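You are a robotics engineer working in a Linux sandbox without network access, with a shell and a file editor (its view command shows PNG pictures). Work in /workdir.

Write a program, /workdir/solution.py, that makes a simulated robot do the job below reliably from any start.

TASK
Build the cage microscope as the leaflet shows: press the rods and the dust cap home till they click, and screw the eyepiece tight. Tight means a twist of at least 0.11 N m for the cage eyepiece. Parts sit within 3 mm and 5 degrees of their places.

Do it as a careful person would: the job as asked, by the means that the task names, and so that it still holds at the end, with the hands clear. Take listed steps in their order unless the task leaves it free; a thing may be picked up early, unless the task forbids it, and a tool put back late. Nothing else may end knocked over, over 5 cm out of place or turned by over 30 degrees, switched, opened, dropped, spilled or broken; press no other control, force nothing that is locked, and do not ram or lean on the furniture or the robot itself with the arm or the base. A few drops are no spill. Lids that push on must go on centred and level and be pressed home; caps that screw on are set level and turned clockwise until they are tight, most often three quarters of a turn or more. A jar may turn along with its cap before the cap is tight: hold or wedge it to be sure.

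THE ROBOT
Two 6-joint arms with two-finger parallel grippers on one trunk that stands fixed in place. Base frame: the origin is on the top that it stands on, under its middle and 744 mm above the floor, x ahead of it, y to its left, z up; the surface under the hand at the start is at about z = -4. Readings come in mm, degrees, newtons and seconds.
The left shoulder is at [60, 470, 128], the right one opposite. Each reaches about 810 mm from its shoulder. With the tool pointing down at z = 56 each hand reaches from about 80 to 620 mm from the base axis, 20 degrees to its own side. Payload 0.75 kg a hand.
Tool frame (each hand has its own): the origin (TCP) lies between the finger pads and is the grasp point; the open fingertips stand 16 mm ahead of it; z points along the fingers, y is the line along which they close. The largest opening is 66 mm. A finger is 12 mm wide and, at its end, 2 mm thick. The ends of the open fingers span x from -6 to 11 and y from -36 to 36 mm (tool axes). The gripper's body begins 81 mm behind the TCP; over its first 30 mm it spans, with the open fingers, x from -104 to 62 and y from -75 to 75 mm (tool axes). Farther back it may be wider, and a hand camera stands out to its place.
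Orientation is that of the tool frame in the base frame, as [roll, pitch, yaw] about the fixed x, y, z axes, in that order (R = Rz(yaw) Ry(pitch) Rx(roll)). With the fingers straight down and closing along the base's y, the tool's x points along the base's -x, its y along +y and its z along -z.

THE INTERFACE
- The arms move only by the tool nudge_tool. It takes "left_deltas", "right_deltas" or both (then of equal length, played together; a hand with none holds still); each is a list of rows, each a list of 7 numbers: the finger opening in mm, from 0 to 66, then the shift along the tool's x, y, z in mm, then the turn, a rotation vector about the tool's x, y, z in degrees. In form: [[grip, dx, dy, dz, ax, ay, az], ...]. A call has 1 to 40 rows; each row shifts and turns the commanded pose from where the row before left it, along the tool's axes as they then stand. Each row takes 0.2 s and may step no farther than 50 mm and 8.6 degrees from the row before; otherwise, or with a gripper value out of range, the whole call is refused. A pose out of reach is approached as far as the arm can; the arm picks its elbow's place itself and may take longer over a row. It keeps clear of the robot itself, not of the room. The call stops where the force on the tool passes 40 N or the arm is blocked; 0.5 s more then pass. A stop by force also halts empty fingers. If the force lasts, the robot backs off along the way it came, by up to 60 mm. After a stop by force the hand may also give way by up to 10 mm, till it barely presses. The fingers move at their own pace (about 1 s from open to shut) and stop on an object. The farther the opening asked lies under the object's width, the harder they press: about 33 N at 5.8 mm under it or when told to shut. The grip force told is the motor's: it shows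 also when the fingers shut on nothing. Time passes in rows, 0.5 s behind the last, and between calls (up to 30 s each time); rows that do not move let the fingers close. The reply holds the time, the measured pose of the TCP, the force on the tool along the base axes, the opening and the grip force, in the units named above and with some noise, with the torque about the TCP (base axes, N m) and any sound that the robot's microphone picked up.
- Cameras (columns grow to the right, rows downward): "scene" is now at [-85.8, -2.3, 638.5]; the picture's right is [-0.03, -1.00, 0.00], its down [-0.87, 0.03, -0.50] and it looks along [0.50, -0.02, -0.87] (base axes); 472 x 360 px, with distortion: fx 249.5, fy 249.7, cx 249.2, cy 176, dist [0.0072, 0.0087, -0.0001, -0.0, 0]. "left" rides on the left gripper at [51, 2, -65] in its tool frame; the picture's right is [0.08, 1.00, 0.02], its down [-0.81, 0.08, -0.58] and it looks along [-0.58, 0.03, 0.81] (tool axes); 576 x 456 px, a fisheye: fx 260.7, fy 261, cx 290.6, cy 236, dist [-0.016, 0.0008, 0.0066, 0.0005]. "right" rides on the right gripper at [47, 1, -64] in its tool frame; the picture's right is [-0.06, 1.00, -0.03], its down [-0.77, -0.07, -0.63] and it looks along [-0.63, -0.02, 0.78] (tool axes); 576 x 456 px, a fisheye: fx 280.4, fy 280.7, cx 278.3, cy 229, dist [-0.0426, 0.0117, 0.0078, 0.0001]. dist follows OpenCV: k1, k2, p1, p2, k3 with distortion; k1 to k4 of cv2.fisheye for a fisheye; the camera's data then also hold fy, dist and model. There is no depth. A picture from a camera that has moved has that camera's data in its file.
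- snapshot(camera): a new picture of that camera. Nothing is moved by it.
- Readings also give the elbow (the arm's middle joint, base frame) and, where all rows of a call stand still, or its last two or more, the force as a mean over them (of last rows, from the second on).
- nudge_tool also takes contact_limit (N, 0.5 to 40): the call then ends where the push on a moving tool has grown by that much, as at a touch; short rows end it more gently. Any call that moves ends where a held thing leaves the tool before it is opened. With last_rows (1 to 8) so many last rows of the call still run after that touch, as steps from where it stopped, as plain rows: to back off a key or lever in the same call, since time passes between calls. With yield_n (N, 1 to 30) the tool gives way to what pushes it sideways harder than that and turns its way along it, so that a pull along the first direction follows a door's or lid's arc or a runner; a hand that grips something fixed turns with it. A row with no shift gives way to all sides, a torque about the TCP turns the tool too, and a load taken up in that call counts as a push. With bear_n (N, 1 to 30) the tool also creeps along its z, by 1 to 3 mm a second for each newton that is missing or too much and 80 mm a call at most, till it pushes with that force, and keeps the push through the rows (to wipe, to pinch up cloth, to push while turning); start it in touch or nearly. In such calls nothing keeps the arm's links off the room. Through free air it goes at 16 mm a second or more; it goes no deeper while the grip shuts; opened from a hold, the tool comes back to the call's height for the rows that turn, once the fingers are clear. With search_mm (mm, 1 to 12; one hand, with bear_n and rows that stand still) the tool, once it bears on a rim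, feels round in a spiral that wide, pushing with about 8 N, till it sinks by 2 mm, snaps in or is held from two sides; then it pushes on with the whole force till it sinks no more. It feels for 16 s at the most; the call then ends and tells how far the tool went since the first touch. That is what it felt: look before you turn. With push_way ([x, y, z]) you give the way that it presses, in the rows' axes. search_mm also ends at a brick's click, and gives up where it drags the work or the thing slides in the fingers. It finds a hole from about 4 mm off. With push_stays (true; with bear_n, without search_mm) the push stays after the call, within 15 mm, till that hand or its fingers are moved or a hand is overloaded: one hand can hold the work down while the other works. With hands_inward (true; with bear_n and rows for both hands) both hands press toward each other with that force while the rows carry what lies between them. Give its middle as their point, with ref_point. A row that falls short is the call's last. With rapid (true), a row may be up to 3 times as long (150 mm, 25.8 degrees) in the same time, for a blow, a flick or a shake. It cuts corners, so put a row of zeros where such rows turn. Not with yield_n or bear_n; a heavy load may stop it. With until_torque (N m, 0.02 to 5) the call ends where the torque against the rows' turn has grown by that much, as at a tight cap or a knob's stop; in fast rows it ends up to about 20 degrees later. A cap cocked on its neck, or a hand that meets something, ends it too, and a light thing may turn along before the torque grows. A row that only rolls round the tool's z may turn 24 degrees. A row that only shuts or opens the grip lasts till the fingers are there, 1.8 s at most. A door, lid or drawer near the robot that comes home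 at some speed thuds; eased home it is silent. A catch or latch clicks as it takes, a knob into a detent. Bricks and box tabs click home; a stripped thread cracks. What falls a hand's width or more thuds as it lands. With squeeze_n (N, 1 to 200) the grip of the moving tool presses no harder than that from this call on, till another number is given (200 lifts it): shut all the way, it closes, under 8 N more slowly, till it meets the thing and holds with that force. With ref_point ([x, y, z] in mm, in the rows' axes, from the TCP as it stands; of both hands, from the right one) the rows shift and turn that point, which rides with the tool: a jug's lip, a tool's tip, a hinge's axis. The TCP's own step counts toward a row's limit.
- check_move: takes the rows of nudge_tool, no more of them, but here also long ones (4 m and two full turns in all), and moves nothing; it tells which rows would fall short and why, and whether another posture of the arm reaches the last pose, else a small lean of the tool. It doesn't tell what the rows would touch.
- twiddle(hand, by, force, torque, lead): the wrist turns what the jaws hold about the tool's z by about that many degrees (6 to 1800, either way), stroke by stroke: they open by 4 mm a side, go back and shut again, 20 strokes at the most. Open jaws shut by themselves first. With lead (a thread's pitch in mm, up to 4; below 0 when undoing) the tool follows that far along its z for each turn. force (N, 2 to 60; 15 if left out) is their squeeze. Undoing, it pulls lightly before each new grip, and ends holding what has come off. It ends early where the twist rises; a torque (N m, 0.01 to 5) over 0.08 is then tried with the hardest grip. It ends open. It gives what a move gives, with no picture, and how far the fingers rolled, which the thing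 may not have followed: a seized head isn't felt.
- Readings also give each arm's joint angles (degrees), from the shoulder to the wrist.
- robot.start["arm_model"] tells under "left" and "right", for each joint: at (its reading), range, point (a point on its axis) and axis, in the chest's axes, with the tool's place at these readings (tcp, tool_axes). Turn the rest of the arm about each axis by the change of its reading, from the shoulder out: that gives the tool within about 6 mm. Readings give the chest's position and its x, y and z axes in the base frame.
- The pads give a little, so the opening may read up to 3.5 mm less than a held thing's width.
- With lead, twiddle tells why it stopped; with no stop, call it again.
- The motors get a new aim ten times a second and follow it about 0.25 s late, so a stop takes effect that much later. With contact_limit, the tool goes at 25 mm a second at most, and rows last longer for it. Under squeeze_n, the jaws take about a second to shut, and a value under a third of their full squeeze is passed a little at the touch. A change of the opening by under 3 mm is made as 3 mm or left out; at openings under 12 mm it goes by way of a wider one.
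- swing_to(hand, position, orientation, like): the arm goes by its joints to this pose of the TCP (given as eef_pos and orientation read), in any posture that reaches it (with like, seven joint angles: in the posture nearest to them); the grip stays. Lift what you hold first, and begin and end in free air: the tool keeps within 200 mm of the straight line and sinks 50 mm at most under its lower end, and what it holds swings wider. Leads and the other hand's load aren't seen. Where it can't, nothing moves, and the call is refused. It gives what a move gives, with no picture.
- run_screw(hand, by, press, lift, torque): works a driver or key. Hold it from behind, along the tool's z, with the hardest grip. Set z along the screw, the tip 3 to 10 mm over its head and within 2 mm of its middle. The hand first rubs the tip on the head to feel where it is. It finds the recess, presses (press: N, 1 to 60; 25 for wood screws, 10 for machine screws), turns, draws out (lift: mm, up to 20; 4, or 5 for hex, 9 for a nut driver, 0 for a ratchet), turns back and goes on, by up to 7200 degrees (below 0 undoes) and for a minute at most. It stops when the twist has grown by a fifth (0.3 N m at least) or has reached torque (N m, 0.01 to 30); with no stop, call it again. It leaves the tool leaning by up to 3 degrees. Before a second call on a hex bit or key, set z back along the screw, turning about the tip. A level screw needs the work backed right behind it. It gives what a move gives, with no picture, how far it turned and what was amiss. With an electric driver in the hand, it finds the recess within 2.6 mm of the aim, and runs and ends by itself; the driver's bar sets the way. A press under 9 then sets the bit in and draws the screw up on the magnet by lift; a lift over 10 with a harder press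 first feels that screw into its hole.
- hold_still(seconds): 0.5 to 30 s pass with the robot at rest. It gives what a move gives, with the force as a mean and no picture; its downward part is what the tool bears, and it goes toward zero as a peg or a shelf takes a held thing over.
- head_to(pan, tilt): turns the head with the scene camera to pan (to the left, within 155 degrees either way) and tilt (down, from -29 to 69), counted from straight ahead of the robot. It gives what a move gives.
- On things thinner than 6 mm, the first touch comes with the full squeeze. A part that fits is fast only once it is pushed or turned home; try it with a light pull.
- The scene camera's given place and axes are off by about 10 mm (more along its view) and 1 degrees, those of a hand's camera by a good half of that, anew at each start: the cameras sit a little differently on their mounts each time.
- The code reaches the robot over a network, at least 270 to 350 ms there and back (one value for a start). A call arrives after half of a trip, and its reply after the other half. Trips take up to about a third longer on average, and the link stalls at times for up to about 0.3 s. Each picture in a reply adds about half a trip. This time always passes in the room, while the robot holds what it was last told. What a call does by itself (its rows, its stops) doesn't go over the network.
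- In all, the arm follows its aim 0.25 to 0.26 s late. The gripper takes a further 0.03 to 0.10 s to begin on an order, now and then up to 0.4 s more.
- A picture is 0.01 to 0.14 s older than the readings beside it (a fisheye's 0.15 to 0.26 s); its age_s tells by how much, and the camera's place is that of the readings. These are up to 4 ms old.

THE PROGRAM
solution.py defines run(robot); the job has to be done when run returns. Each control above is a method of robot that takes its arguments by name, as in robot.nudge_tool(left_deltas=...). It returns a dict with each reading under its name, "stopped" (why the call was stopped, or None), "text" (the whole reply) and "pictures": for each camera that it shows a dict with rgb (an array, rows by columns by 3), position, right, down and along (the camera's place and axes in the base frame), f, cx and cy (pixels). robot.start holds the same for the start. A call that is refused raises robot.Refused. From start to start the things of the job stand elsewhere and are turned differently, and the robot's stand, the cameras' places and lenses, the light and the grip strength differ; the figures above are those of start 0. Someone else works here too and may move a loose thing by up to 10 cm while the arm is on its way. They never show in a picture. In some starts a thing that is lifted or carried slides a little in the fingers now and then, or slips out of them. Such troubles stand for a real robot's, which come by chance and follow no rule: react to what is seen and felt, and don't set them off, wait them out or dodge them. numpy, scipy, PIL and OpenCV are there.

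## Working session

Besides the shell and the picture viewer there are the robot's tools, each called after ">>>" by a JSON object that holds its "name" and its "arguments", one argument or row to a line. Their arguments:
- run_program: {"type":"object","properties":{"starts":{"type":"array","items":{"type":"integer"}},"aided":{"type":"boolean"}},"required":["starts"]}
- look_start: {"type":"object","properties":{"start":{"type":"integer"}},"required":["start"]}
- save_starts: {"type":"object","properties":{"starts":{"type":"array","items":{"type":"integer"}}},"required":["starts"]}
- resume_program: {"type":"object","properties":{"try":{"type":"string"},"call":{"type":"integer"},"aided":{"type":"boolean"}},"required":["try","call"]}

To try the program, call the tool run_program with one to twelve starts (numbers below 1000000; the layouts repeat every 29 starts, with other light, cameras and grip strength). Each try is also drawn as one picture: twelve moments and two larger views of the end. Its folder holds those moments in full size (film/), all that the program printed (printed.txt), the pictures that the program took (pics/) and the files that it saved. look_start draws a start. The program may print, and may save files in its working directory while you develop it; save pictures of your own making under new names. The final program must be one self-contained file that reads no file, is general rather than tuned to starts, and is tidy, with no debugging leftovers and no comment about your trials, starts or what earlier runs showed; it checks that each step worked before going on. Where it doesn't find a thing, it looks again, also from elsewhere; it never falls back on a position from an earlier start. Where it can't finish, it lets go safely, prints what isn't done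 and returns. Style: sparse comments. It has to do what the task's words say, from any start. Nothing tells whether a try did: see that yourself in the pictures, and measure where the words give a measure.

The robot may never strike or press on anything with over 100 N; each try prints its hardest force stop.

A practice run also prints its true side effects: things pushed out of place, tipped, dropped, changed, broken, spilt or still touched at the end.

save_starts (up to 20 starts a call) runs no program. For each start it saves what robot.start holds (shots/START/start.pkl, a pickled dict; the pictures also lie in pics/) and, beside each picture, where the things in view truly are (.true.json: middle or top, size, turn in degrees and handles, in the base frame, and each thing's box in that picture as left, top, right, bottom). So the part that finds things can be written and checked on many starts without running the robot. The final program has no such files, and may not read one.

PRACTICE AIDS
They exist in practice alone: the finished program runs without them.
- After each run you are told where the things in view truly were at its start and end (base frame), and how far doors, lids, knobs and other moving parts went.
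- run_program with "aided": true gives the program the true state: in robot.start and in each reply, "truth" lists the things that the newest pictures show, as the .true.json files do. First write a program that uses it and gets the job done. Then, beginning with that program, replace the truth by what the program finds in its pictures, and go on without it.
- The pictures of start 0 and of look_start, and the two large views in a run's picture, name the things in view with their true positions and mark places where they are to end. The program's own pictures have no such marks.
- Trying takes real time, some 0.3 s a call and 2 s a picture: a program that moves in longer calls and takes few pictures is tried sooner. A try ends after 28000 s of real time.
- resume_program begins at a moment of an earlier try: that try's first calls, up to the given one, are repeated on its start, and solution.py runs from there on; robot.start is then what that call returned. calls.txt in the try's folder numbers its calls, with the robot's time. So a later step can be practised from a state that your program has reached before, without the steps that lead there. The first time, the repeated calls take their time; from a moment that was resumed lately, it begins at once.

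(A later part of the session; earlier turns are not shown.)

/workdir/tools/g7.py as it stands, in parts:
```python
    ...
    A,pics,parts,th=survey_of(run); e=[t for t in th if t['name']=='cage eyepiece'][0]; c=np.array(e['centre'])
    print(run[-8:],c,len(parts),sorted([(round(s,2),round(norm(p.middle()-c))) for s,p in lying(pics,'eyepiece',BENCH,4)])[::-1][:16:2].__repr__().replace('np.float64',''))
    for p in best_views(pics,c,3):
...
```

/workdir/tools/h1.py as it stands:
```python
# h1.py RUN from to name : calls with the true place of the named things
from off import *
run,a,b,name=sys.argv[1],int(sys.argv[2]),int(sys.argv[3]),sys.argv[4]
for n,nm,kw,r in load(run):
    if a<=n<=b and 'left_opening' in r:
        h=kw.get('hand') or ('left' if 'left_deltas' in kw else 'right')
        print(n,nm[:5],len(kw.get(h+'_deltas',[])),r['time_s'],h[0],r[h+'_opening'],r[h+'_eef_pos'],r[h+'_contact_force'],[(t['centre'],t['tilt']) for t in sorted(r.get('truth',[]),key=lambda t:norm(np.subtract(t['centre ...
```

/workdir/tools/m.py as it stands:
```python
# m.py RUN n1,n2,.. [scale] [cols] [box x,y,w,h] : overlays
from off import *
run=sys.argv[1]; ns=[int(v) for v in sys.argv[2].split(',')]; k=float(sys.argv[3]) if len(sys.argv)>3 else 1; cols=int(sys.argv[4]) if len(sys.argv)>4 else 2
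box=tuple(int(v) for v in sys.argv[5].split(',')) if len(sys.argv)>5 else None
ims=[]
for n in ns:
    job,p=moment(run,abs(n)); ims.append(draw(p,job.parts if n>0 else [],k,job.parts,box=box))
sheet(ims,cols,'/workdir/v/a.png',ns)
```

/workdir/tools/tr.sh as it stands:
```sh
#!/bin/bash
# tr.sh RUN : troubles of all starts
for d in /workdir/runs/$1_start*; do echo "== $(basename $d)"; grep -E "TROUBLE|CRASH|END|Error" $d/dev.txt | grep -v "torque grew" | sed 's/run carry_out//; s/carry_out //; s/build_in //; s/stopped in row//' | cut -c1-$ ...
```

>>> {"name": "run_program", "arguments": {
  "starts": [1,2,12,16,21,4,5,6,7,8,9,10],
  "aided": true
}}

```text
start 1: the program ran to its end; ended at 1644 s after 842 calls; force stops 0; side effects: none; picture: runs/028_start1/film.png
truly, at the start (base frame, mm): cage base middle [300.0, -51.0, 8.0], turned -166.0 degrees; lamp puck middle [204.0, 189.0, 11.0], turned -50.0 degrees; cage plate middle [150.0, -135.0, 2.0], turned -63.0 degrees; target cell middle [107.0, 189.0, 5.0], turned -2.0 degrees; short spacer tube middle [252.0, -159.0, 6.0], turned 120.0 degrees; cage plate middle [21.0, -167.0, 2.0], turned -17.0 degrees; objective cell middle [270.0, 280.0, 5.0], turned 55.0 degrees; long spacer tube middle [375.0, -288.0, 12.0], turned -87.0 degrees; head plate middle [399.0, -228.0, 4.0], turned -114.0 degrees; cage rod middle [101.0, 112.0, 65.0], turned -104.0 degrees; cage rod middle [146.0, 116.0, 65.0], turned -65.0 degrees; cage rod middle [192.0, 116.0, 65.0], turned -90.0 degrees; cage rod middle [236.0, 119.0, 65.0], turned -87.0 degrees; cage eyepiece middle [92.0, -200.0, 11.0], turned -72.0 degrees; dust cap middle [201.0, -254.0, 3.0], turned 2.0 degrees; cage parts tray middle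 [517.0, -453.0, 14.0], turned -127.0 degrees
truly, at the end (base frame, mm): cage base middle [300.0, -51.0, 8.0], turned -166.0 degrees; lamp puck middle [301.0, -50.0, 21.0], turned -50.0 degrees; cage plate middle [301.0, -50.0, 42.0], turned -75.0 degrees; short spacer tube middle [300.0, -50.0, 59.0], turned -46.0 degrees; cage plate middle [301.0, -51.0, 75.0], turned 105.0 degrees; long spacer tube middle [300.0, -51.0, 98.0], turned -58.0 degrees; head plate middle [300.0, -51.0, 123.0], turned 104.0 degrees; cage rod middle [325.0, -65.0, 71.0], turned 20.0 degrees; cage rod middle [286.0, -75.0, 71.0], turned 51.0 degrees; cage rod middle [276.0, -36.0, 71.0], turned 8.0 degrees; cage rod middle [315.0, -26.0, 71.0], turned 29.0 degrees; cage eyepiece middle [300.0, -51.0, 146.0], turned 161.0 degrees; dust cap middle [300.0, -51.0, 163.0], turned -104.0 degrees; steering mirror middle [324.0, 448.0, 40.0], turned -103.0 degrees; expander lens middle [378.0, 435.0, 40.0], turned -103.0 degrees; phase plate holder middle [266.0, 461.0, 28.0], turned -103.0 degrees
The microscope is built.

start 2: the program ran to its end; ended at 2029 s after 995 calls; force stops 0; side effects: none; picture: runs/028_start2/film.png
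truly, at the start (base frame, mm): cage base middle [280.0, 17.0, 7.0], turned 178.0 degrees; lamp puck middle [287.0, -266.0, 10.0], turned 168.0 degrees; cage plate middle [408.0, -70.0, 1.0], turned -89.0 degrees; target cell middle [382.0, 240.0, 4.0], turned -116.0 degrees; short spacer tube middle [374.0, -131.0, 5.0], turned 148.0 degrees; cage plate middle [483.0, 119.0, 1.0], turned 46.0 degrees; objective cell middle [458.0, 335.0, 4.0], turned 54.0 degrees; long spacer tube middle [218.0, -223.0, 11.0], turned 34.0 degrees; head plate middle [363.0, -249.0, 4.0], turned 35.0 degrees; cage rod middle [233.0, 185.0, 65.0], turned -53.0 degrees; cage rod middle [279.0, 175.0, 65.0], turned -99.0 degrees; cage rod middle [324.0, 166.0, 65.0], turned -101.0 degrees; cage rod middle [369.0, 156.0, 65.0], turned -144.0 degrees; cage eyepiece middle [314.0, 323.0, 10.0], turned 76.0 degrees; dust cap middle [302.0, 237.0, 2.0], turned 87.0 degrees; cage parts tray middle [547.0, -447.0, 11.0], turned -114.0 degrees
truly, at the end (base frame, mm): cage base middle [280.0, 17.0, 7.0], turned 178.0 degrees; lamp puck middle [280.0, 17.0, 21.0], turned -14.0 degrees; cage plate middle [280.0, 17.0, 75.0], turned -2.0 degrees; short spacer tube middle [279.0, 18.0, 59.0], turned 147.0 degrees; cage plate middle [280.0, 17.0, 42.0], turned -92.0 degrees; long spacer tube middle [280.0, 16.0, 98.0], turned -5.0 degrees; head plate middle [280.0, 17.0, 123.0], turned 88.0 degrees; cage rod middle [301.0, 37.0, 71.0], turned 8.0 degrees; cage rod middle [300.0, -4.0, 71.0], turned 99.0 degrees; cage rod middle [258.0, -3.0, 71.0], turned -12.0 degrees; cage rod middle [260.0, 39.0, 71.0], turned -68.0 degrees; cage eyepiece middle [280.0, 17.0, 146.0], turned -166.0 degrees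; dust cap middle [280.0, 17.0, 164.0], turned -124.0 degrees; steering mirror middle [368.0, 498.0, 44.0], turned -74.0 degrees; phase plate holder middle [304.0, 480.0, 30.0], turned -74.0 degrees; expander lens middle [426.0, 514.0, 44.0], turned -74.0 degrees
The microscope is built.

start 12: the program ran to its end; ended at 1924 s after 939 calls; force stops 0; side effects: none; picture: runs/028_start12/film.png
truly, at the start (base frame, mm): cage base middle [413.0, 18.0, 5.0], turned 90.0 degrees; lamp puck middle [509.0, -106.0, 8.0], turned -36.0 degrees; cage plate middle [147.0, -169.0, -1.0], turned 113.0 degrees; target cell middle [306.0, -5.0, 2.0], turned -115.0 degrees; short spacer tube middle [180.0, 166.0, 3.0], turned 138.0 degrees; cage plate middle [422.0, -232.0, -1.0], turned 86.0 degrees; objective cell middle [179.0, 44.0, 2.0], turned -150.0 degrees; long spacer tube middle [523.0, -283.0, 9.0], turned -156.0 degrees; head plate middle [491.0, 217.0, 2.0], turned 16.0 degrees; cage rod middle [318.0, 132.0, 57.0], turned 24.0 degrees; cage rod middle [360.0, 128.0, 57.0], turned -79.0 degrees; cage rod middle [399.0, 131.0, 57.0], turned 114.0 degrees; cage rod middle [441.0, 130.0, 57.0], turned 127.0 degrees; cage eyepiece middle [343.0, -218.0, 8.0], turned -54.0 degrees; dust cap middle [399.0, -85.0, 0.0], turned -130.0 degrees; rod stand middle [380.0, 130.0, 7.0], turned -90.0 degrees
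truly, at the end (base frame, mm): cage base middle [392.0, 38.0, 5.0], turned 90.0 degrees; lamp puck middle [391.0, 38.0, 17.0], turned 55.0 degrees; cage plate middle [392.0, 38.0, 37.0], turned -89.0 degrees; short spacer tube middle [392.0, 38.0, 52.0], turned 169.0 degrees; cage plate middle [392.0, 38.0, 67.0], turned -89.0 degrees; long spacer tube middle [392.0, 39.0, 87.0], turned -52.0 degrees; head plate middle [392.0, 39.0, 110.0], turned 0.0 degrees; cage rod middle [373.0, 57.0, 63.0], turned 36.0 degrees; cage rod middle [373.0, 20.0, 63.0], turned 175.0 degrees; cage rod middle [411.0, 20.0, 63.0], turned 32.0 degrees; cage rod middle [410.0, 57.0, 63.0], turned 104.0 degrees; cage eyepiece middle [392.0, 39.0, 131.0], turned -133.0 degrees; dust cap middle [392.0, 39.0, 147.0], turned 144.0 degrees; steering mirror middle [311.0, 489.0, 38.0], turned -88.0 degrees; expander lens middle [366.0, 491.0, 38.0], turned -88.0 degrees; cube platform middle [424.0, 494.0, 27.0], turned -88.0 degrees
The microscope is built.

start 16: the program ran to its end; ended at 1577 s after 777 calls; force stops 0; side effects: none; picture: runs/028_start16/film.png
truly, at the start (base frame, mm): cage base middle [343.0, -204.0, 11.0], turned 80.0 degrees; lamp puck middle [366.0, 100.0, 14.0], turned 79.0 degrees; cage plate middle [216.0, -284.0, 5.0], turned 137.0 degrees; target cell middle [474.0, 9.0, 8.0], turned 24.0 degrees; short spacer tube middle [248.0, -522.0, 9.0], turned 156.0 degrees; cage plate middle [452.0, -326.0, 5.0], turned 159.0 degrees; objective cell middle [150.0, -237.0, 8.0], turned -130.0 degrees; long spacer tube middle [315.0, -489.0, 15.0], turned -162.0 degrees; head plate middle [103.0, -331.0, 7.0], turned 71.0 degrees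; cage rod middle [175.0, -84.0, 66.0], turned -19.0 degrees; cage rod middle [219.0, -70.0, 66.0], turned -33.0 degrees; cage rod middle [259.0, -55.0, 66.0], turned 171.0 degrees; cage rod middle [300.0, -38.0, 66.0], turned 100.0 degrees; cage eyepiece middle [389.0, -388.0, 14.0], turned 109.0 degrees; dust cap middle [495.0, -144.0, 6.0], turned -155.0 degrees; expander lens middle [309.0, 295.0, 43.0], turned -100.0 degrees
truly, at the end (base frame, mm): cage base middle [343.0, -204.0, 11.0], turned 80.0 degrees; cage plate middle [344.0, -204.0, 44.0], turned 170.0 degrees; target cell middle [344.0, -204.0, 53.0], turned 60.0 degrees; short spacer tube middle [345.0, -205.0, 60.0], turned -5.0 degrees; cage plate middle [343.0, -204.0, 76.0], turned 170.0 degrees; objective cell middle [343.0, -204.0, 85.0], turned -157.0 degrees; long spacer tube middle [343.0, -205.0, 98.0], turned 68.0 degrees; head plate middle [343.0, -204.0, 122.0], turned 170.0 degrees; cage rod middle [320.0, -220.0, 72.0], turned 109.0 degrees; cage rod middle [327.0, -181.0, 72.0], turned -10.0 degrees; cage rod middle [359.0, -227.0, 72.0], turned -44.0 degrees; cage rod middle [366.0, -188.0, 72.0], turned -114.0 degrees; cage eyepiece middle [343.0, -204.0, 145.0], turned 66.0 degrees; dust cap middle [343.0, -204.0, 162.0], turned -151.0 degrees; steering mirror middle [255.0, 305.0, 43.0], turned -100.0 degrees; expander lens middle [309.0, 295.0, 43.0], turned -100.0 degrees
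The microscope is built.

start 21: the program ran to its end; ended at 1895 s after 914 calls; force stops 0; side effects: none; picture: runs/028_start21/film.png
truly, at the start (base frame, mm): cage base middle [312.0, 12.0, 4.0], turned 15.0 degrees; lamp puck middle [188.0, -290.0, 6.0], turned 80.0 degrees; cage plate middle [415.0, -287.0, -2.0], turned 9.0 degrees; target cell middle [488.0, 201.0, 1.0], turned 4.0 degrees; short spacer tube middle [314.0, -106.0, 2.0], turned 98.0 degrees; cage plate middle [69.0, -86.0, -2.0], turned -162.0 degrees; objective cell middle [92.0, 235.0, 1.0], turned -105.0 degrees; long spacer tube middle [372.0, 297.0, 7.0], turned 59.0 degrees; head plate middle [224.0, -231.0, 0.0], turned -30.0 degrees; cage rod middle [282.0, 169.0, 58.0], turned -137.0 degrees; cage rod middle [326.0, 172.0, 58.0], turned -91.0 degrees; cage rod middle [371.0, 169.0, 58.0], turned -95.0 degrees; cage rod middle [412.0, 166.0, 58.0], turned -120.0 degrees; cage eyepiece middle [451.0, -64.0, 6.0], turned 44.0 degrees; dust cap middle [181.0, -81.0, -1.0], turned 18.0 degrees; rod stand middle [349.0, 170.0, 5.0], turned -91.0 degrees
truly, at the end (base frame, mm): cage base middle [312.0, 12.0, 4.0], turned 15.0 degrees; lamp puck middle [312.0, 13.0, 16.0], turned -10.0 degrees; cage plate middle [312.0, 12.0, 36.0], turned 105.0 degrees; short spacer tube middle [313.0, 13.0, 52.0], turned -68.0 degrees; cage plate middle [312.0, 12.0, 67.0], turned 106.0 degrees; long spacer tube middle [312.0, 12.0, 88.0], turned -105.0 degrees; head plate middle [312.0, 12.0, 112.0], turned -165.0 degrees; cage rod middle [288.0, 26.0, 63.0], turned 113.0 degrees; cage rod middle [326.0, 36.0, 63.0], turned 86.0 degrees; cage rod middle [299.0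, -11.0, 63.0], turned -81.0 degrees; cage rod middle [336.0, -1.0, 63.0], turned -88.0 degrees; cage eyepiece middle [312.0, 12.0, 134.0], turned -124.0 degrees; dust cap middle [312.0, 12.0, 150.0], turned 79.0 degrees; steering mirror middle [316.0, 525.0, 36.0], turned -110.0 degrees; expander lens middle [367.0, 506.0, 36.0], turned -110.0 degrees; cube platform middle [421.0, 486.0, 25.0], turned -110.0 degrees
The microscope is built.

start 4: the program ran to its end; ended at 1672 s after 860 calls; force stops 0; side effects: none; picture: runs/028_start4/film.png
truly, at the start (base frame, mm): cage base middle [207.0, -40.0, 5.0], turned 50.0 degrees; lamp puck middle [103.0, -260.0, 8.0], turned 94.0 degrees; cage plate middle [392.0, -23.0, -1.0], turned -102.0 degrees; target cell middle [461.0, 15.0, 2.0], turned 153.0 degrees; short spacer tube middle [182.0, -143.0, 3.0], turned 33.0 degrees; cage plate middle [351.0, -280.0, -1.0], turned 116.0 degrees; objective cell middle [187.0, 328.0, 2.0], turned -108.0 degrees; long spacer tube middle [436.0, 86.0, 9.0], turned -90.0 degrees; head plate middle [459.0, 230.0, 1.0], turned 69.0 degrees; cage rod middle [233.0, 130.0, 62.0], turned -70.0 degrees; cage rod middle [275.0, 123.0, 62.0], turned -132.0 degrees; cage rod middle [323.0, 121.0, 62.0], turned -82.0 degrees; cage rod middle [370.0, 118.0, 62.0], turned -94.0 degrees; cage eyepiece middle [358.0, -85.0, 8.0], turned -26.0 degrees; dust cap middle [194.0, -336.0, 0.0], turned 152.0 degrees; rod stand middle [301.0, 123.0, 7.0], turned -94.0 degrees
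truly, at the end (base frame, mm): cage base middle [207.0, -40.0, 5.0], turned 50.0 degrees; cage plate middle [207.0, -40.0, 72.0], turned -130.0 degrees; cage plate middle [207.0, -40.0, 39.0], turned -40.0 degrees; long spacer tube middle [207.0, -39.0, 95.0], turned 50.0 degrees; head plate middle [207.0, -39.0, 120.0], turned 50.0 degrees; cage rod middle [236.0, -37.0, 68.0], turned 42.0 degrees; cage rod middle [205.0, -11.0, 68.0], turned -42.0 degrees; cage rod middle [178.0, -42.0, 68.0], turned -149.0 degrees; cage eyepiece middle [207.0, -39.0, 143.0], turned 131.0 degrees; dust cap middle [207.0, -39.0, 160.0], turned 23.0 degrees; expander lens middle [334.0, 467.0, 40.0], turned -98.0 degrees; steering mirror middle [276.0, 474.0, 40.0], turned -98.0 degrees; cube platform middle [395.0, 458.0, 28.0], turned -98.0 degrees; phase plate holder middle [212.0, 483.0, 27.0], turned -98.0 degrees; post stand middle [304.0, 471.0, 6.0], turned -98.0 degrees; phase plate middle [376.0, 321.0, 19.0], turned -63.0 degrees
The microscope is built.

start 5: the program ran to its end; ended at 1544 s after 770 calls; force stops 0; side effects: none; picture: runs/028_start5/film.png
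truly, at the start (base frame, mm): cage base middle [433.0, -151.0, 7.0], turned -173.0 degrees; lamp puck middle [188.0, 52.0, 10.0], turned -177.0 degrees; cage plate middle [328.0, -235.0, 1.0], turned 165.0 degrees; target cell middle [274.0, -128.0, 4.0], turned 25.0 degrees; short spacer tube middle [368.0, -332.0, 5.0], turned -146.0 degrees; cage plate middle [450.0, 147.0, 1.0], turned -128.0 degrees; objective cell middle [272.0, 118.0, 4.0], turned 28.0 degrees; long spacer tube middle [354.0, -487.0, 11.0], turned -104.0 degrees; head plate middle [458.0, -365.0, 4.0], turned -75.0 degrees; cage rod middle [280.0, 22.0, 61.0], turned 85.0 degrees; cage rod middle [324.0, 17.0, 61.0], turned 143.0 degrees; cage rod middle [367.0, 15.0, 61.0], turned 150.0 degrees; cage rod middle [410.0, 12.0, 61.0], turned -108.0 degrees; cage eyepiece middle [567.0, -428.0, 10.0], turned -143.0 degrees; dust cap middle [170.0, -287.0, 2.0], turned 97.0 degrees; rod stand middle [346.0, 16.0, 9.0], turned -93.0 degrees
truly, at the end (base frame, mm): cage base middle [433.0, -151.0, 7.0], turned -173.0 degrees; cage plate middle [433.0, -150.0, 39.0], turned -83.0 degrees; short spacer tube middle [433.0, -150.0, 55.0], turned -108.0 degrees; cage plate middle [433.0, -151.0, 70.0], turned 7.0 degrees; objective cell middle [433.0, -151.0, 79.0], turned 154.0 degrees; long spacer tube middle [433.0, -151.0, 91.0], turned -36.0 degrees; head plate middle [433.0, -151.0, 115.0], turned 6.0 degrees; cage rod middle [449.0, -130.0, 66.0], turned 75.0 degrees; cage rod middle [411.0, -134.0, 66.0], turned 128.0 degrees; cage rod middle [416.0, -172.0, 66.0], turned 180.0 degrees; cage rod middle [454.0, -168.0, 66.0], turned -86.0 degrees; cage eyepiece middle [433.0, -151.0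, 136.0], turned 176.0 degrees; dust cap middle [433.0, -151.0, 153.0], turned -138.0 degrees; steering mirror middle [312.0, 390.0, 40.0], turned -86.0 degrees; expander lens middle [367.0, 394.0, 40.0], turned -86.0 degrees; cube platform middle [424.0, 398.0, 28.0], turned -86.0 degrees
The microscope is built.

start 6: the program ran to its end; ended at 1407 s after 713 calls; force stops 0; side effects: none; picture: runs/028_start6/film.png
truly, at the start (base frame, mm): cage base middle [213.0, -118.0, 6.0], turned -74.0 degrees; lamp puck middle [279.0, -277.0, 9.0], turned 124.0 degrees; cage plate middle [500.0, -250.0, 1.0], turned 50.0 degrees; target cell middle [182.0, -2.0, 3.0], turned -87.0 degrees; short spacer tube middle [474.0, -184.0, 4.0], turned -85.0 degrees; cage plate middle [186.0, 150.0, 1.0], turned -121.0 degrees; objective cell middle [388.0, 134.0, 3.0], turned 10.0 degrees; long spacer tube middle [308.0, -36.0, 10.0], turned 42.0 degrees; head plate middle [379.0, -164.0, 3.0], turned -156.0 degrees; cage rod middle [275.0, 52.0, 59.0], turned -150.0 degrees; cage rod middle [319.0, 41.0, 59.0], turned -104.0 degrees; cage rod middle [357.0, 36.0, 58.0], turned -49.0 degrees; cage rod middle [400.0, 23.0, 59.0], turned -104.0 degrees; cage eyepiece middle [368.0, 329.0, 9.0], turned -112.0 degrees; dust cap middle [476.0, -38.0, 2.0], turned -8.0 degrees; rod stand middle [339.0, 38.0, 8.0], turned -104.0 degrees
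truly, at the end (base frame, mm): cage base middle [213.0, -118.0, 6.0], turned -74.0 degrees; lamp puck middle [213.0, -118.0, 18.0], turned 141.0 degrees; cage plate middle [213.0, -118.0, 38.0], turned -73.0 degrees; short spacer tube middle [211.0, -119.0, 53.0], turned -14.0 degrees; cage plate middle [213.0, -118.0, 68.0], turned 107.0 degrees; long spacer tube middle [213.0, -118.0, 88.0], turned 60.0 degrees; head plate middle [213.0, -118.0, 111.0], turned 106.0 degrees; cage rod middle [226.0, -95.0, 64.0], turned 72.0 degrees; cage rod middle [190.0, -105.0, 64.0], turned -129.0 degrees; cage rod middle [200.0, -141.0, 64.0], turned 70.0 degrees; cage rod middle [236.0, -131.0, 64.0], turned 16.0 degrees; cage eyepiece middle [213.0, -118.0, 132.0], turned 89.0 degrees; dust cap middle [213.0, -118.0, 148.0], turned 142.0 degrees; steering mirror middle [304.0, 521.0, 46.0], turned -91.0 degrees; expander lens middle [367.0, 520.0, 46.0], turned -91.0 degrees; cube platform middle [433.0, 519.0, 33.0], turned -91.0 degrees
The microscope is built.

start 7: the program ran to its end; ended at 1900 s after 925 calls; force stops 3, the hardest at 40 N; side effects: none; picture: runs/028_start7/film.png
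truly, at the start (base frame, mm): cage base middle [298.0, 19.0, 9.0], turned -81.0 degrees; lamp puck middle [145.0, 124.0, 12.0], turned -89.0 degrees; cage plate middle [387.0, -113.0, 3.0], turned -84.0 degrees; target cell middle [328.0, 250.0, 6.0], turned -18.0 degrees; short spacer tube middle [492.0, -125.0, 7.0], turned 172.0 degrees; cage plate middle [445.0, -8.0, 3.0], turned 51.0 degrees; objective cell middle [483.0, -219.0, 6.0], turned 95.0 degrees; long spacer tube middle [392.0, -188.0, 13.0], turned 145.0 degrees; head plate middle [528.0, 231.0, 6.0], turned -145.0 degrees; cage rod middle [243.0, 180.0, 62.0], turned -110.0 degrees; cage rod middle [285.0, 163.0, 62.0], turned -161.0 degrees; cage rod middle [322.0, 148.0, 62.0], turned -131.0 degrees; cage rod middle [364.0, 137.0, 62.0], turned -110.0 degrees; cage eyepiece middle [265.0, -162.0, 12.0], turned 13.0 degrees; dust cap middle [330.0, 292.0, 4.0], turned 39.0 degrees; rod stand middle [305.0, 156.0, 11.0], turned -110.0 degrees
truly, at the end (base frame, mm): cage base middle [298.0, 19.0, 9.0], turned -81.0 degrees; lamp puck middle [297.0, 19.0, 22.0], turned 86.0 degrees; cage plate middle [297.0, 19.0, 41.0], turned 9.0 degrees; short spacer tube middle [296.0, 20.0, 57.0], turned -28.0 degrees; cage plate middle [297.0, 19.0, 72.0], turned 9.0 degrees; objective cell middle [163.0, -360.0, 6.0], turned 114.0 degrees; long spacer tube middle [400.0, -96.0, 13.0], turned 144.0 degrees; head plate middle [528.0, 231.0, 6.0], turned -145.0 degrees; cage rod middle [319.0, 3.0, 68.0], turned 136.0 degrees; cage rod middle [282.0, -2.0, 68.0], turned 61.0 degrees; cage rod middle [276.0, 35.0, 68.0], turned 86.0 degrees; cage rod middle [313.0, 41.0, 68.0], turned 76.0 degrees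; cage eyepiece middle [265.0, -162.0, 12.0], turned 13.0 degrees; dust cap middle [330.0, 292.0, 4.0], turned 39.0 degrees; steering mirror middle [336.0, 511.0, 50.0], turned -97.0 degrees; expander lens middle [399.0, 503.0, 49.0], turned -97.0 degrees
Stopped: stopped in row 7 (right hand): the held thing left the tool; the commanded pose is now the measured one. Not built in: objective, long tube, head plate, eyepiece, dust cap

start 8: the program ran to its end; ended at 1462 s after 719 calls; force stops 0; side effects: none; picture: runs/028_start8/film.png
truly, at the start (base frame, mm): cage base middle [428.0, -213.0, 4.0], turned -75.0 degrees; lamp puck middle [484.0, 82.0, 7.0], turned -98.0 degrees; cage plate middle [166.0, -270.0, -2.0], turned 176.0 degrees; target cell middle [133.0, -104.0, 1.0], turned -120.0 degrees; short spacer tube middle [250.0, 183.0, 2.0], turned -145.0 degrees; cage plate middle [267.0, -416.0, -2.0], turned 86.0 degrees; objective cell middle [137.0, 6.0, 1.0], turned -120.0 degrees; long spacer tube middle [391.0, -542.0, 8.0], turned -153.0 degrees; head plate middle [360.0, -339.0, 0.0], turned 112.0 degrees; cage rod middle [259.0, 9.0, 60.0], turned 114.0 degrees; cage rod middle [301.0, -7.0, 60.0], turned 36.0 degrees; cage rod middle [344.0, -22.0, 60.0], turned 45.0 degrees; cage rod middle [386.0, -37.0, 60.0], turned 42.0 degrees; cage eyepiece middle [251.0, -523.0, 7.0], turned 64.0 degrees; dust cap middle [448.0, -458.0, -1.0], turned 67.0 degrees; rod stand middle [323.0, -14.0, 6.0], turned -110.0 degrees
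truly, at the end (base frame, mm): cage base middle [428.0, -213.0, 4.0], turned -75.0 degrees; lamp puck middle [428.0, -213.0, 17.0], turned 127.0 degrees; cage plate middle [429.0, -213.0, 38.0], turned -74.0 degrees; target cell middle [429.0, -213.0, 47.0], turned 31.0 degrees; short spacer tube middle [429.0, -213.0, 54.0], turned 80.0 degrees; cage plate middle [428.0, -213.0, 70.0], turned 106.0 degrees; objective cell middle [428.0, -214.0, 79.0], turned 60.0 degrees; long spacer tube middle [428.0, -214.0, 92.0], turned -92.0 degrees; head plate middle [428.0, -213.0, 116.0], turned -165.0 degrees; cage rod middle [442.0, -189.0, 66.0], turned 98.0 degrees; cage rod middle [404.0, -199.0, 66.0], turned 53.0 degrees; cage rod middle [414.0, -238.0, 66.0], turned 150.0 degrees; cage rod middle [453.0, -228.0, 66.0], turned 38.0 degrees; cage eyepiece middle [428.0, -213.0, 139.0], turned 133.0 degrees; dust cap middle [428.0, -213.0, 156.0], turned 82.0 degrees; steering mirror middle [354.0, 337.0, 41.0], turned -103.0 degrees
The microscope is built.

start 9: the program ran to its end; ended at 1726 s after 858 calls; force stops 0; side effects: none; picture: runs/028_start9/film.png
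truly, at the start (base frame, mm): cage base middle [298.0, 41.0, 8.0], turned 6.0 degrees; lamp puck middle [327.0, -51.0, 11.0], turned 105.0 degrees; cage plate middle [265.0, -153.0, 2.0], turned 32.0 degrees; target cell middle [373.0, 236.0, 5.0], turned -1.0 degrees; short spacer tube middle [414.0, 81.0, 6.0], turned 76.0 degrees; cage plate middle [160.0, -32.0, 2.0], turned -150.0 degrees; objective cell middle [311.0, 296.0, 5.0], turned 167.0 degrees; long spacer tube middle [129.0, -157.0, 12.0], turned 162.0 degrees; head plate middle [369.0, -157.0, 5.0], turned 76.0 degrees; cage rod middle [268.0, 151.0, 67.0], turned -177.0 degrees; cage rod middle [316.0, 163.0, 67.0], turned -121.0 degrees; cage rod middle [360.0, 172.0, 67.0], turned -159.0 degrees; cage rod middle [407.0, 184.0, 67.0], turned 162.0 degrees; cage eyepiece middle [394.0, 321.0, 11.0], turned 75.0 degrees; dust cap middle [102.0, -277.0, 3.0], turned -79.0 degrees; phase plate middle [418.0, 434.0, 26.0], turned -82.0 degrees
truly, at the end (base frame, mm): cage base middle [298.0, 41.0, 8.0], turned 6.0 degrees; lamp puck middle [299.0, 41.0, 22.0], turned -54.0 degrees; cage plate middle [299.0, 41.0, 44.0], turned 96.0 degrees; cage plate middle [299.0, 41.0, 77.0], turned -174.0 degrees; long spacer tube middle [298.0, 42.0, 100.0], turned 167.0 degrees; head plate middle [299.0, 41.0, 125.0], turned -85.0 degrees; cage rod middle [321.0, 22.0, 73.0], turned 66.0 degrees; cage rod middle [280.0, 18.0, 73.0], turned 147.0 degrees; cage rod middle [275.0, 60.0, 73.0], turned 21.0 degrees; cage rod middle [317.0, 64.0, 73.0], turned 132.0 degrees; cage eyepiece middle [299.0, 41.0, 149.0], turned 155.0 degrees; dust cap middle [299.0, 41.0, 167.0], turned -14.0 degrees; steering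 mirror middle [269.0, 519.0, 45.0], turned -78.0 degrees; expander lens middle [328.0, 531.0, 45.0], turned -78.0 degrees; cube platform middle [390.0, 544.0, 32.0], turned -78.0 degrees; phase plate middle [418.0, 433.0, 26.0], turned -82.0 degrees
The microscope is built.

start 10: the program ran to its end; ended at 1686 s after 807 calls; force stops 0; side effects: none; picture: runs/028_start10/film.png
truly, at the start (base frame, mm): cage base middle [337.0, -67.0, 7.0], turned -48.0 degrees; lamp puck middle [406.0, -249.0, 11.0], turned 178.0 degrees; cage plate middle [183.0, -308.0, 1.0], turned 161.0 degrees; target cell middle [213.0, 253.0, 4.0], turned 112.0 degrees; short spacer tube middle [298.0, -405.0, 5.0], turned -78.0 degrees; cage plate middle [31.0, -265.0, 1.0], turned -82.0 degrees; objective cell middle [313.0, -214.0, 4.0], turned -40.0 degrees; long spacer tube middle [450.0, 191.0, 12.0], turned -11.0 degrees; head plate middle [145.0, 2.0, 4.0], turned -7.0 degrees; cage rod middle [304.0, 86.0, 65.0], turned -49.0 degrees; cage rod middle [347.0, 70.0, 65.0], turned 129.0 degrees; cage rod middle [391.0, 54.0, 65.0], turned 89.0 degrees; cage rod middle [434.0, 37.0, 65.0], turned -56.0 degrees; cage eyepiece middle [188.0, -97.0, 11.0], turned -9.0 degrees; dust cap middle [139.0, -239.0, 2.0], turned -150.0 degrees; rod stand middle [369.0, 62.0, 10.0], turned -111.0 degrees
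truly, at the end (base frame, mm): cage base middle [337.0, -67.0, 7.0], turned -48.0 degrees; cage plate middle [337.0, -67.0, 42.0], turned -48.0 degrees; short spacer tube middle [337.0, -66.0, 59.0], turned 10.0 degrees; cage plate middle [337.0, -67.0, 75.0], turned -138.0 degrees; long spacer tube middle [336.0, -67.0, 98.0], turned -45.0 degrees; head plate middle [337.0, -67.0, 123.0], turned 41.0 degrees; cage rod middle [339.0, -38.0, 71.0], turned -93.0 degrees; cage rod middle [308.0, -65.0, 71.0], turned 109.0 degrees; cage rod middle [335.0, -96.0, 71.0], turned 144.0 degrees; cage rod middle [366.0, -68.0, 71.0], turned -88.0 degrees; cage eyepiece middle [337.0, -67.0, 146.0], turned -7.0 degrees; dust cap middle [337.0, -67.0, 164.0], turned -49.0 degrees; steering mirror middle [306.0, 435.0, 46.0], turned -99.0 degrees; expander lens middle [368.0, 426.0, 46.0], turned -99.0 degrees; phase plate holder middle [237.0, 446.0, 32.0], turned -99.0 degrees; cube platform middle [434.0, 416.0, 33.0], turned -99.0 degrees
The microscope is built.
```

```bash
cd /workdir/tools && cp -r ../src /tmp/src_028 && bash tr.sh 028 150 22
```

```text
== 028_start1
[842] END 14 real 1729
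== 028_start10
[333] TROUBLE the plate is not where it was < fetch take confirm
[807] END 14 real 1861
== 028_start12
[740] TROUBLE  7 (left hand): the held thing left the tool; the commanded pose is now the measured o < take move follow send command
[939] END 14 real 1898
== 028_start16
[329] TROUBLE the target cell is not where it was < fetch take confirm
[777] END 14 real 1823
== 028_start2
[441] TROUBLE the plate does not go in <  insert
[456] TROUBLE the base is not where it was <  insert look
[468] TROUBLE  30 (left hand): the arm was blocked (hand on the other arm); the commanded pose is no < insert travel follow send command
[483] TROUBLE the base is not where it was <  insert look
[485] TROUBLE  24 (left hand): the held thing left the tool; the commanded pose is now the measured  < locate views go park travel follow send command
[995] END 14 real 2124
== 028_start21
[914] END 14 real 2017
== 028_start4
[860] END 14 real 1880
== 028_start5
[770] END 14 real 1772
== 028_start6
[713] END 14 real 1649
== 028_start7
[737] TROUBLE the objective does not go in <  insert
[754] TROUBLE  19 (right hand): the force on the tool passed its limit at 40 N (the readings are fro < insert move follow send command
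[771] TROUBLE  19 (right hand): the force on the tool passed its limit at 40 N (the readings are fro < insert move follow send command
[788] TROUBLE  18 (right hand): the force on the tool passed its limit at 40 N (the readings are fro < insert move follow send command
[801] TROUBLE  18 (right hand): the held thing left the tool; the commanded pose is now the measured < insert travel follow send command
[912] TROUBLE  7 (right hand): the held thing left the tool; the commanded pose is now the measured  < take move follow send command
[925] END 9 real 2154
== 028_start8
[719] END 14 real 1612
== 028_start9
[858] END 14 real 1936
```

```bash
cd /workdir/runs && awk -F'[][]' '$2>=575 && $2<=672' 028_start7/dev.txt | cut -c1-190 | sed 's/np.float64//g; s/array//g' | head -50
```

```text
[604] hover [1.06 2.05 2.7 ] [ 1.12 -0.14 -0.15] 30
[605]   sink objective [ 2.42  2.31 89.15] ([307.0, 15.0, 86.0], -71.0, 1) [ 1.9 -0.5 10.2]
[606]   move objective [  1.02   0.66 101.35] ([306.0, 14.0, 97.0], -70.0, 3) [ 0.2  0.1 -4. ]
[607] fit objective held 0.56 [ 0.26 -0.1  -2.5 ] [-0.02 -0.78 -0.06]
[607] fit objective held 0.35 [ 1.49 -1.35  9.68] [1.52 2.63 0.2 ]
[607] fit base  0.62 [-0.04  0.05  0.43] [-0.05 -0.47  0.07]
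[612] hover [-0.11 -0.09  0.67] [-0.02 -0.05  0.16] 5
[613]   sink objective [ 2.23  2.26 87.12] ([306.0, 16.0, 86.0], -70.0, 2) [ 1.8 -0.7  7.9]
[614]   move objective [  1.3    0.1  102.65] ([306.0, 14.0, 101.0], -70.0, 3) [ 0.7  0.1 -2.6]
[615] fit objective held 0.56 [ 0.27 -0.1  -0.3 ] [-1.51  0.35 -0.13]
[615] fit objective held 0.57 [ 0.47 -0.19 -0.29] [-1.53  0.22 -0.12]
[615] fit base  0.62 [ 0.1  -0.14  0.95] [ 0.11 -0.36  0.15]
[630] hover [ 0.04 -0.64 -0.21] [-0.18 -0.05 -0.2 ] 15
[631]   sink objective [ 0.25  1.19 86.22] ([305.0, 14.0, 86.0], -70.0, 1) [-0.5 -1.9  5.4]
[632]   move objective [  1.13   0.27 103.74] ([305.0, 13.0, 102.0], -70.0, 1) [ 0.6 -0.4 -3.5]
[633] fit objective held 0.47 [-0.24  0.15  2.57] [2.45 0.12 0.12]
[633] fit objective held 0.46 [ 3.44 -2.54 10.99] [ 3.39  6.11 -0.  ]
[633] fit base  0.64 [-0.26 -0.31  0.72] [-0.12 -0.1  -0.12]
[658] hover [-0.82  0.12  2.5 ] [ 0.11 -0.17  0.42] 25
[659]   sink objective [ 2.06  1.94 88.98] ([306.0, 15.0, 86.0], -70.0, 3) [ 3.2  1.3 11.6]
[660]   move objective [ -0.34   0.28 103.15] ([305.0, 13.0, 99.0], -70.0, 4) [ 1.8  1.9 -3.8]
[661] fit objective held 0.53 [ 0.34 -0.3  -2.01] [-0.57 -1.   -0.01]
[661] fit objective held 0.47 [ 0.32  0.43 10.65] [ 3.95  4.65 -0.32]
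[661] fit base  0.63 [-0.1  -0.19  0.63] [-0.07 -0.43  0.01]
[666] hover [-0.41  0.18  0.89] [-0.01  0.04 -0.1 ] 5
[667]   sink objective [ 1.05  3.45 87.1 ] ([305.0, 16.0, 86.0], -70.0, 3) [3.8 1.8 9.1]
[668]   move objective [ -0.22  -0.26 101.82] ([304.0, 13.0, 100.0], -70.0, 4) [ 0.6  0.4 -3.1]
[669] fit objective held 0.43 [ 0.18  0.55 -0.95] [ 0.11 -0.52 -0.26]
[669] fit objective held 0.47 [-1.93  1.68  4.29] [ 0.24  2.09 -0.13]
[669] fit base  0.62 [-0.18  0.04  0.83] [-0.1  -0.33 -0.04]
```

```bash
cd /workdir/runs && awk -F'[][]' '$2>=275 && $2<=372' 028_start2/dev.txt | cut -c1-190 | sed 's/np.float64//g; s/array//g' | head -44
```

```text
[279] fit base  0.78 [-0.54  0.36  0.44] [0.   0.   0.12]
[279] fit rod  0.75 [0.14 0.09 1.27] [0.09 0.03 0.  ]
[279] done rod [ 20.1  -20.13  11.24] True ([301.0, 37.0, 71.0], 8.0, 0) ([280.0, 17.0, 7.0], 178.0, 0)
[279] ==== mark 5 real 929
[279] take plate left cost 6.93 lean 42 [ -54.   51.   59.   42.   80. -109.] [ -80.   29.   92.   49.   58. -103.] to [277.  18.  41.]
[284] fit plate  0.92 [0.75 0.46 0.15] [0.   0.   0.05]
[284] fit plate  0.92 [0.75 0.46 0.15] [0.   0.   0.05]
[289] hover [-0.12 -0.03  0.5 ] [ 0.03  0.07 -0.08] 5
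[290] fit plate  0.84 [ 0.2   0.35 -0.05] [0.   0.   0.19]
[290] fit plate  0.84 [ 0.21  0.36 -0.06] [0.  0.  0.2]
[292] opening 54.6 width 55.3
[297] fit plate held 0.78 [-0.15  0.47  0.09] [-0.14  0.05 -0.31]
[297] fit plate held 0.88 [ 2.56 -0.83 -8.53] [-0.31 14.79 -1.45]
[297] fit base  0.83 [ 0.7  -0.2  -0.55] [-0.02  0.07  0.  ]
[307] hover [ 0.29 -0.32  0.06] [ 0.16  0.42 -0.11] 10
[308]   sink plate [ -0.69  -0.94 135.74] ([274.0, 18.0, 147.0], -1.0, 15) [-0.7 -0.4  3.2]
[309]   glide plate [ -1.49  -1.75 135.58] ([275.0, 17.0, 147.0], -1.0, 15) [-2.1 -0.9  4.7]
[310]   move plate [  0.95   0.4  153.52] ([273.0, 19.0, 166.0], -1.0, 15) [ 0.4  0.5 -4.4]
[311] fit plate held 0.9 [-0.58 -0.64  0.15] [ 0.24 -0.07  0.38]
[311] fit plate held 0.9 [-0.61 -0.61  0.15] [ 0.24 -0.07  0.39]
[311] fit base  0.8 [ 0.14 -0.37 -0.19] [ 0.02 -0.04  0.18]
[331] hover [-0.09  0.33 -0.45] [0.18 0.25 0.23] 20
[332]   sink plate [  0.63  -0.17 135.6 ] ([273.0, 19.0, 147.0], 0.0, 15) [-0.7 -2.7  3.9]
[333]   glide plate [  0.37  -0.37 135.5 ] ([274.0, 19.0, 147.0], 0.0, 15) [-0.1 -0.3  4.5]
[334]   move plate [  0.99  -0.04 154.11] ([273.0, 20.0, 166.0], -1.0, 15) [ 0.  -0.2 -5. ]
[335] fit plate held 0.91 [-0.01 -0.16  0.02] [ 0.02 -0.01  0.06]
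[335] fit plate held 0.91 [-0.01 -0.14  0.02] [ 0.02 -0.01  0.08]
[335] fit base  0.78 [ 0.18 -0.27  0.01] [0.01 0.02 0.13]
[340] hover [-0.11  0.08  0.9 ] [ 0.06  0.3  -0.31] 5
[341]   sink plate [ -0.77  -0.68 135.31] ([274.0, 18.0, 147.0], -1.0, 15) [0.2 3.4 2.9]
[342]   glide plate [ -0.86  -0.92 135.25] ([274.0, 18.0, 147.0], -1.0, 15) [-1.4  1.7  5.5]
[343]   move plate [  0.9    0.21 153.46] ([273.0, 20.0, 166.0], -1.0, 15) [ 0.2  0.9 -3.8]
[344] fit plate held 0.89 [-0.01 -0.2   0.  ] [-0.02 -0.   -0.13]
[344] fit plate held 0.89 [-0.01 -0.12  0.01] [-0.02 -0.   -0.07]
[344] fit base  0.8 [ 0.24 -0.47 -0.03] [0.01 0.01 0.04]
[364] hover [0.57 0.06 1.02] [-0.3   0.42  0.06] 20
[365]   sink plate [  0.24  -1.54 135.42] ([275.0, 19.0, 147.0], -1.0, 15) [-0.9 -1.4  3.3]
[366]   glide plate [  0.08  -2.12 135.56] ([276.0, 19.0, 147.0], -1.0, 15) [-1.2 -2.6  5. ]
[367]   move plate [  0.16   0.44 153.65] ([273.0, 19.0, 166.0], -1.0, 15) [ 0.3  0.9 -4.6]
[368] fit plate held 0.9 [0.   0.17 0.02] [ 0.01 -0.01  0.03]
[368] fit plate held 0.9 [-0.01  0.18  0.02] [ 0.01 -0.01  0.03]
[368] fit base  0.78 [ 0.01 -0.26 -0.  ] [ 0.04 -0.    0.15]
```

```bash
cd /workdir/tools && python3 h1.py /workdir/runs/028_start2 290 300 "cage plate" | cut -c1-150; python3 m.py /workdir/runs/028_start2 290,297,311,-311 1.5 2 100,60,400,300
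```

```text
291 nudge 2 625.9 l 54.6 [478.1, 111.9, 13.7] [2.2, -4.3, 4.0] [([483.0, 119.0, 1.0], 0)]
292 nudge 7 628.2 l 54.6 [477.4, 112.4, 46.6] [-0.9, 0.0, -4.2] [([482.0, 120.0, 34.0], 1)]
293 nudge 8 631.1 l 54.6 [478.0, 112.9, 183.9] [-7.8, 10.8, -4.0] [([481.0, 120.0, 170.0], 1)]
294 nudge 12 634.4 l 54.6 [268.0, 13.2, 183.2] [2.3, -8.3, 0.2] [([277.0, 18.0, 169.0], 0)]
295 nudge 2 635.7 l 54.6 [268.6, 13.2, 172.4] [-0.1, -1.3, 2.0] [([278.0, 18.0, 159.0], 0)]
296 swing 0 636.8 l 54.6 [268.6, 13.1, 172.4] [1.0, 0.4, -1.1] [([278.0, 18.0, 159.0], 0)]
298 nudge 4 639.7 l 54.6 [258.9, 13.1, 177.2] [0.7, -1.4, 1.6] [([272.0, 18.0, 166.0], 15)]
299 swing 0 640.8 l 54.6 [259.0, 13.4, 177.2] [-0.1, -0.2, -0.8] [([272.0, 18.0, 166.0], 15)]
300 nudge 4 642.5 l 54.6 [259.8, 13.9, 166.2] [-1.2, 2.5, 0.1] [([273.0, 19.0, 155.0], 15)]
```

View /workdir/v/a.png

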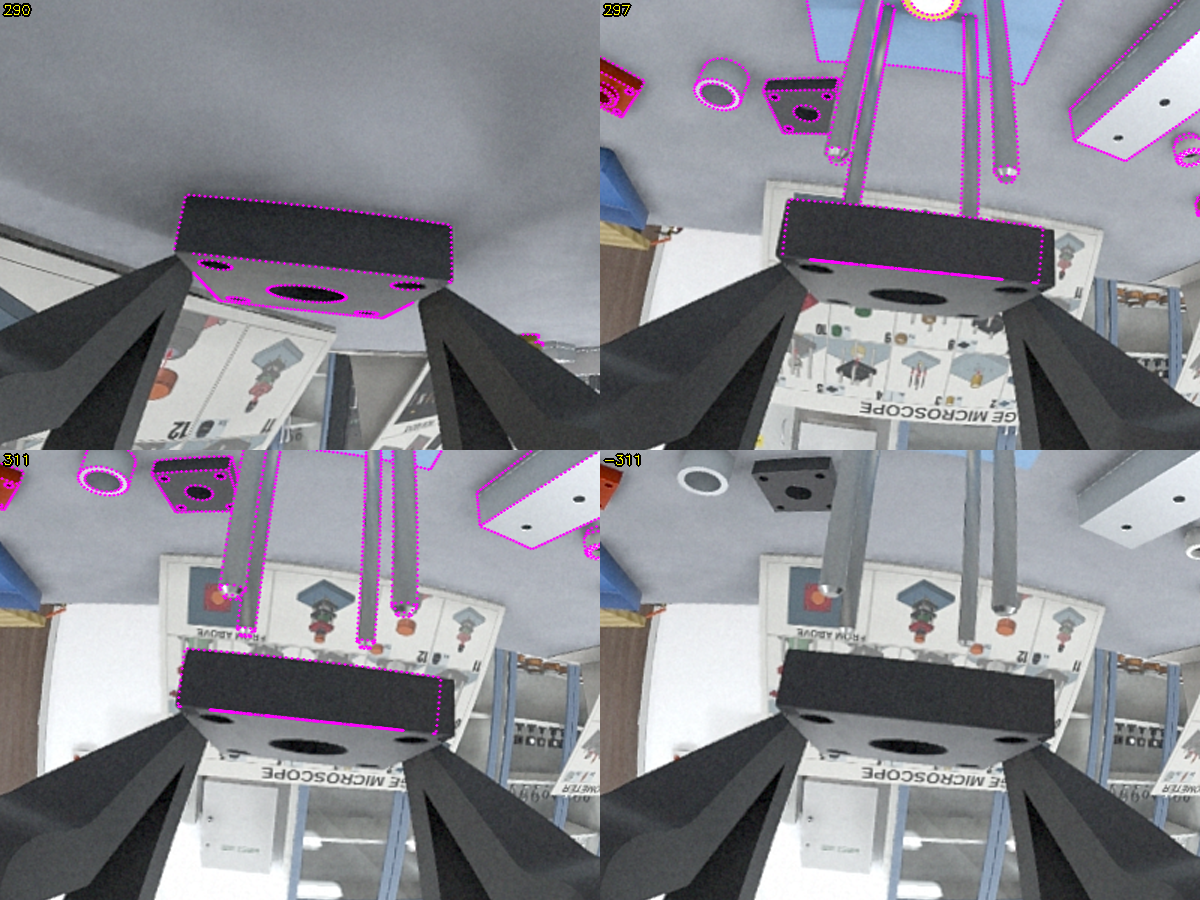

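```bash
cd /workdir/tools && awk -F'[][]' '$2>=520 && $2<=575' ../runs/028_start7/dev.txt | cut -c1-150 | sed 's/np.float64//g; s/array//g' | tail -24; grep -E "done plate" ../runs/028_start7/dev.txt
```

```text
[520] opening 22.0 width 23.62
[525] fit objective held 0.61 [ 0.55 -0.7   0.16] [ 0.21  0.99 -0.02]
[525] fit objective held 0.67 [-7.57  6.24  9.68] [ 0.09 -0.91  0.03]
[525] fit base  0.7 [-1.84 -0.8   0.9 ] [-0.33  0.58 -0.12]
[526]   move objective [  0.07  -1.45 151.13] ([306.0, 11.0, 140.0], -74.0, 2) [0.7 0.6 2. ]
[527]   move objective [  0.39  -0.32 102.28] ([305.0, 12.0, 94.0], -74.0, 2) [ 1.1 -0.1  1.8]
[528] fit objective held 0.52 [ 0.36 -0.31  2.4 ] [0.29 0.73 0.03]
[528] fit objective held 0.52 [ 6.87 -5.05  8.82] [ 0.06 -1.8   0.25]
[528] fit base  0.65 [-0.17 -0.08  0.33] [-0.17 -0.56  0.08]
[558] hover [0.36 0.31 7.96] [ 2.18  0.89 -0.4 ] 30
[559]   sink objective [ 1.62  2.79 89.74] ([306.0, 15.0, 85.0], -71.0, 1) [-0.3 -4.1 22. ]
[560]   move objective [  0.25   0.22 101.2 ] ([305.0, 14.0, 97.0], -70.0, 3) [ 0.5 -0.1 -2.9]
[561] fit objective held 0.52 [ 0.48 -0.31 -2.28] [-0.97 -0.1  -0.06]
[561] fit objective held 0.5 [ 0.55 -0.34 10.63] [1.58 7.33 0.04]
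[561] fit base  0.69 [-0.41 -0.37  0.88] [-0.19 -0.07 -0.2 ]
[571] hover [0.01 0.4  0.39] [-0.19  0.14 -0.17] 10
[572]   sink objective [ 0.52  2.62 86.74] ([305.0, 16.0, 86.0], -71.0, 1) [1.  0.3 6.6]
[573]   move objective [  0.66   0.57 101.52] ([305.0, 14.0, 100.0], -70.0, 1) [-1.   0.3 -4.1]
[574] fit objective held 0.37 [-0.26  0.24  2.59] [ 2.37 -0.45  0.07]
[574] fit objective held 0.39 [-2.29  0.56  2.22] [0.12 1.48 0.43]
[574] fit base  0.68 [-0.19 -0.35  0.68] [-0.17 -0.19 -0.19]
[370] done plate [ 1.33  0.85 39.25] False ([298.0, 20.0, 41.0], 9.0, 0) ([298.0, 19.0, 9.0], -81.0, 0)
[507] done plate [ 0.45  0.26 71.53] False ([297.0, 19.0, 72.0], 9.0, 0) ([298.0, 19.0, 9.0], -81.0, 0)
```

```bash
cd /workdir/tools && python3 h1.py /workdir/runs/028_start7 517 525 "objective" | cut -c1-150; python3 m.py /workdir/runs/028_start7 518,525,-525,528,561,-561 2.2 3 170,110,240,220
```

```text
517 nudge 4 1018.4 r 40.0 [470.9, -207.6, 16.6] [0.2, 1.2, 1.9] [([483.0, -219.0, 6.0], 0)]
519 nudge 2 1020.7 r 22.3 [471.0, -207.8, 16.6] [-0.6, 1.5, 1.6] [([484.0, -218.0, 6.0], 0)]
520 nudge 7 1022.9 r 22.0 [470.9, -208.8, 49.8] [-0.2, 0.6, -4.4] [([483.0, -219.0, 39.0], 0)]
521 nudge 10 1026.5 r 22.0 [474.3, -209.1, 219.4] [2.8, 2.8, -1.0] [([483.0, -218.0, 205.0], 0)]
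522 nudge 36 1034.6 r 22.0 [298.3, 24.3, 230.7] [-7.4, -8.0, -3.5] [([298.0, 20.0, 206.0], 1)]
523 nudge 4 1036.2 r 22.0 [300.5, 25.1, 169.8] [3.9, 4.2, 1.4] [([299.0, 20.0, 147.0], 1)]
524 swing 0 1037.3 r 22.0 [300.3, 24.8, 169.8] [-0.1, -1.3, 0.4] [([299.0, 19.0, 147.0], 2)]
```

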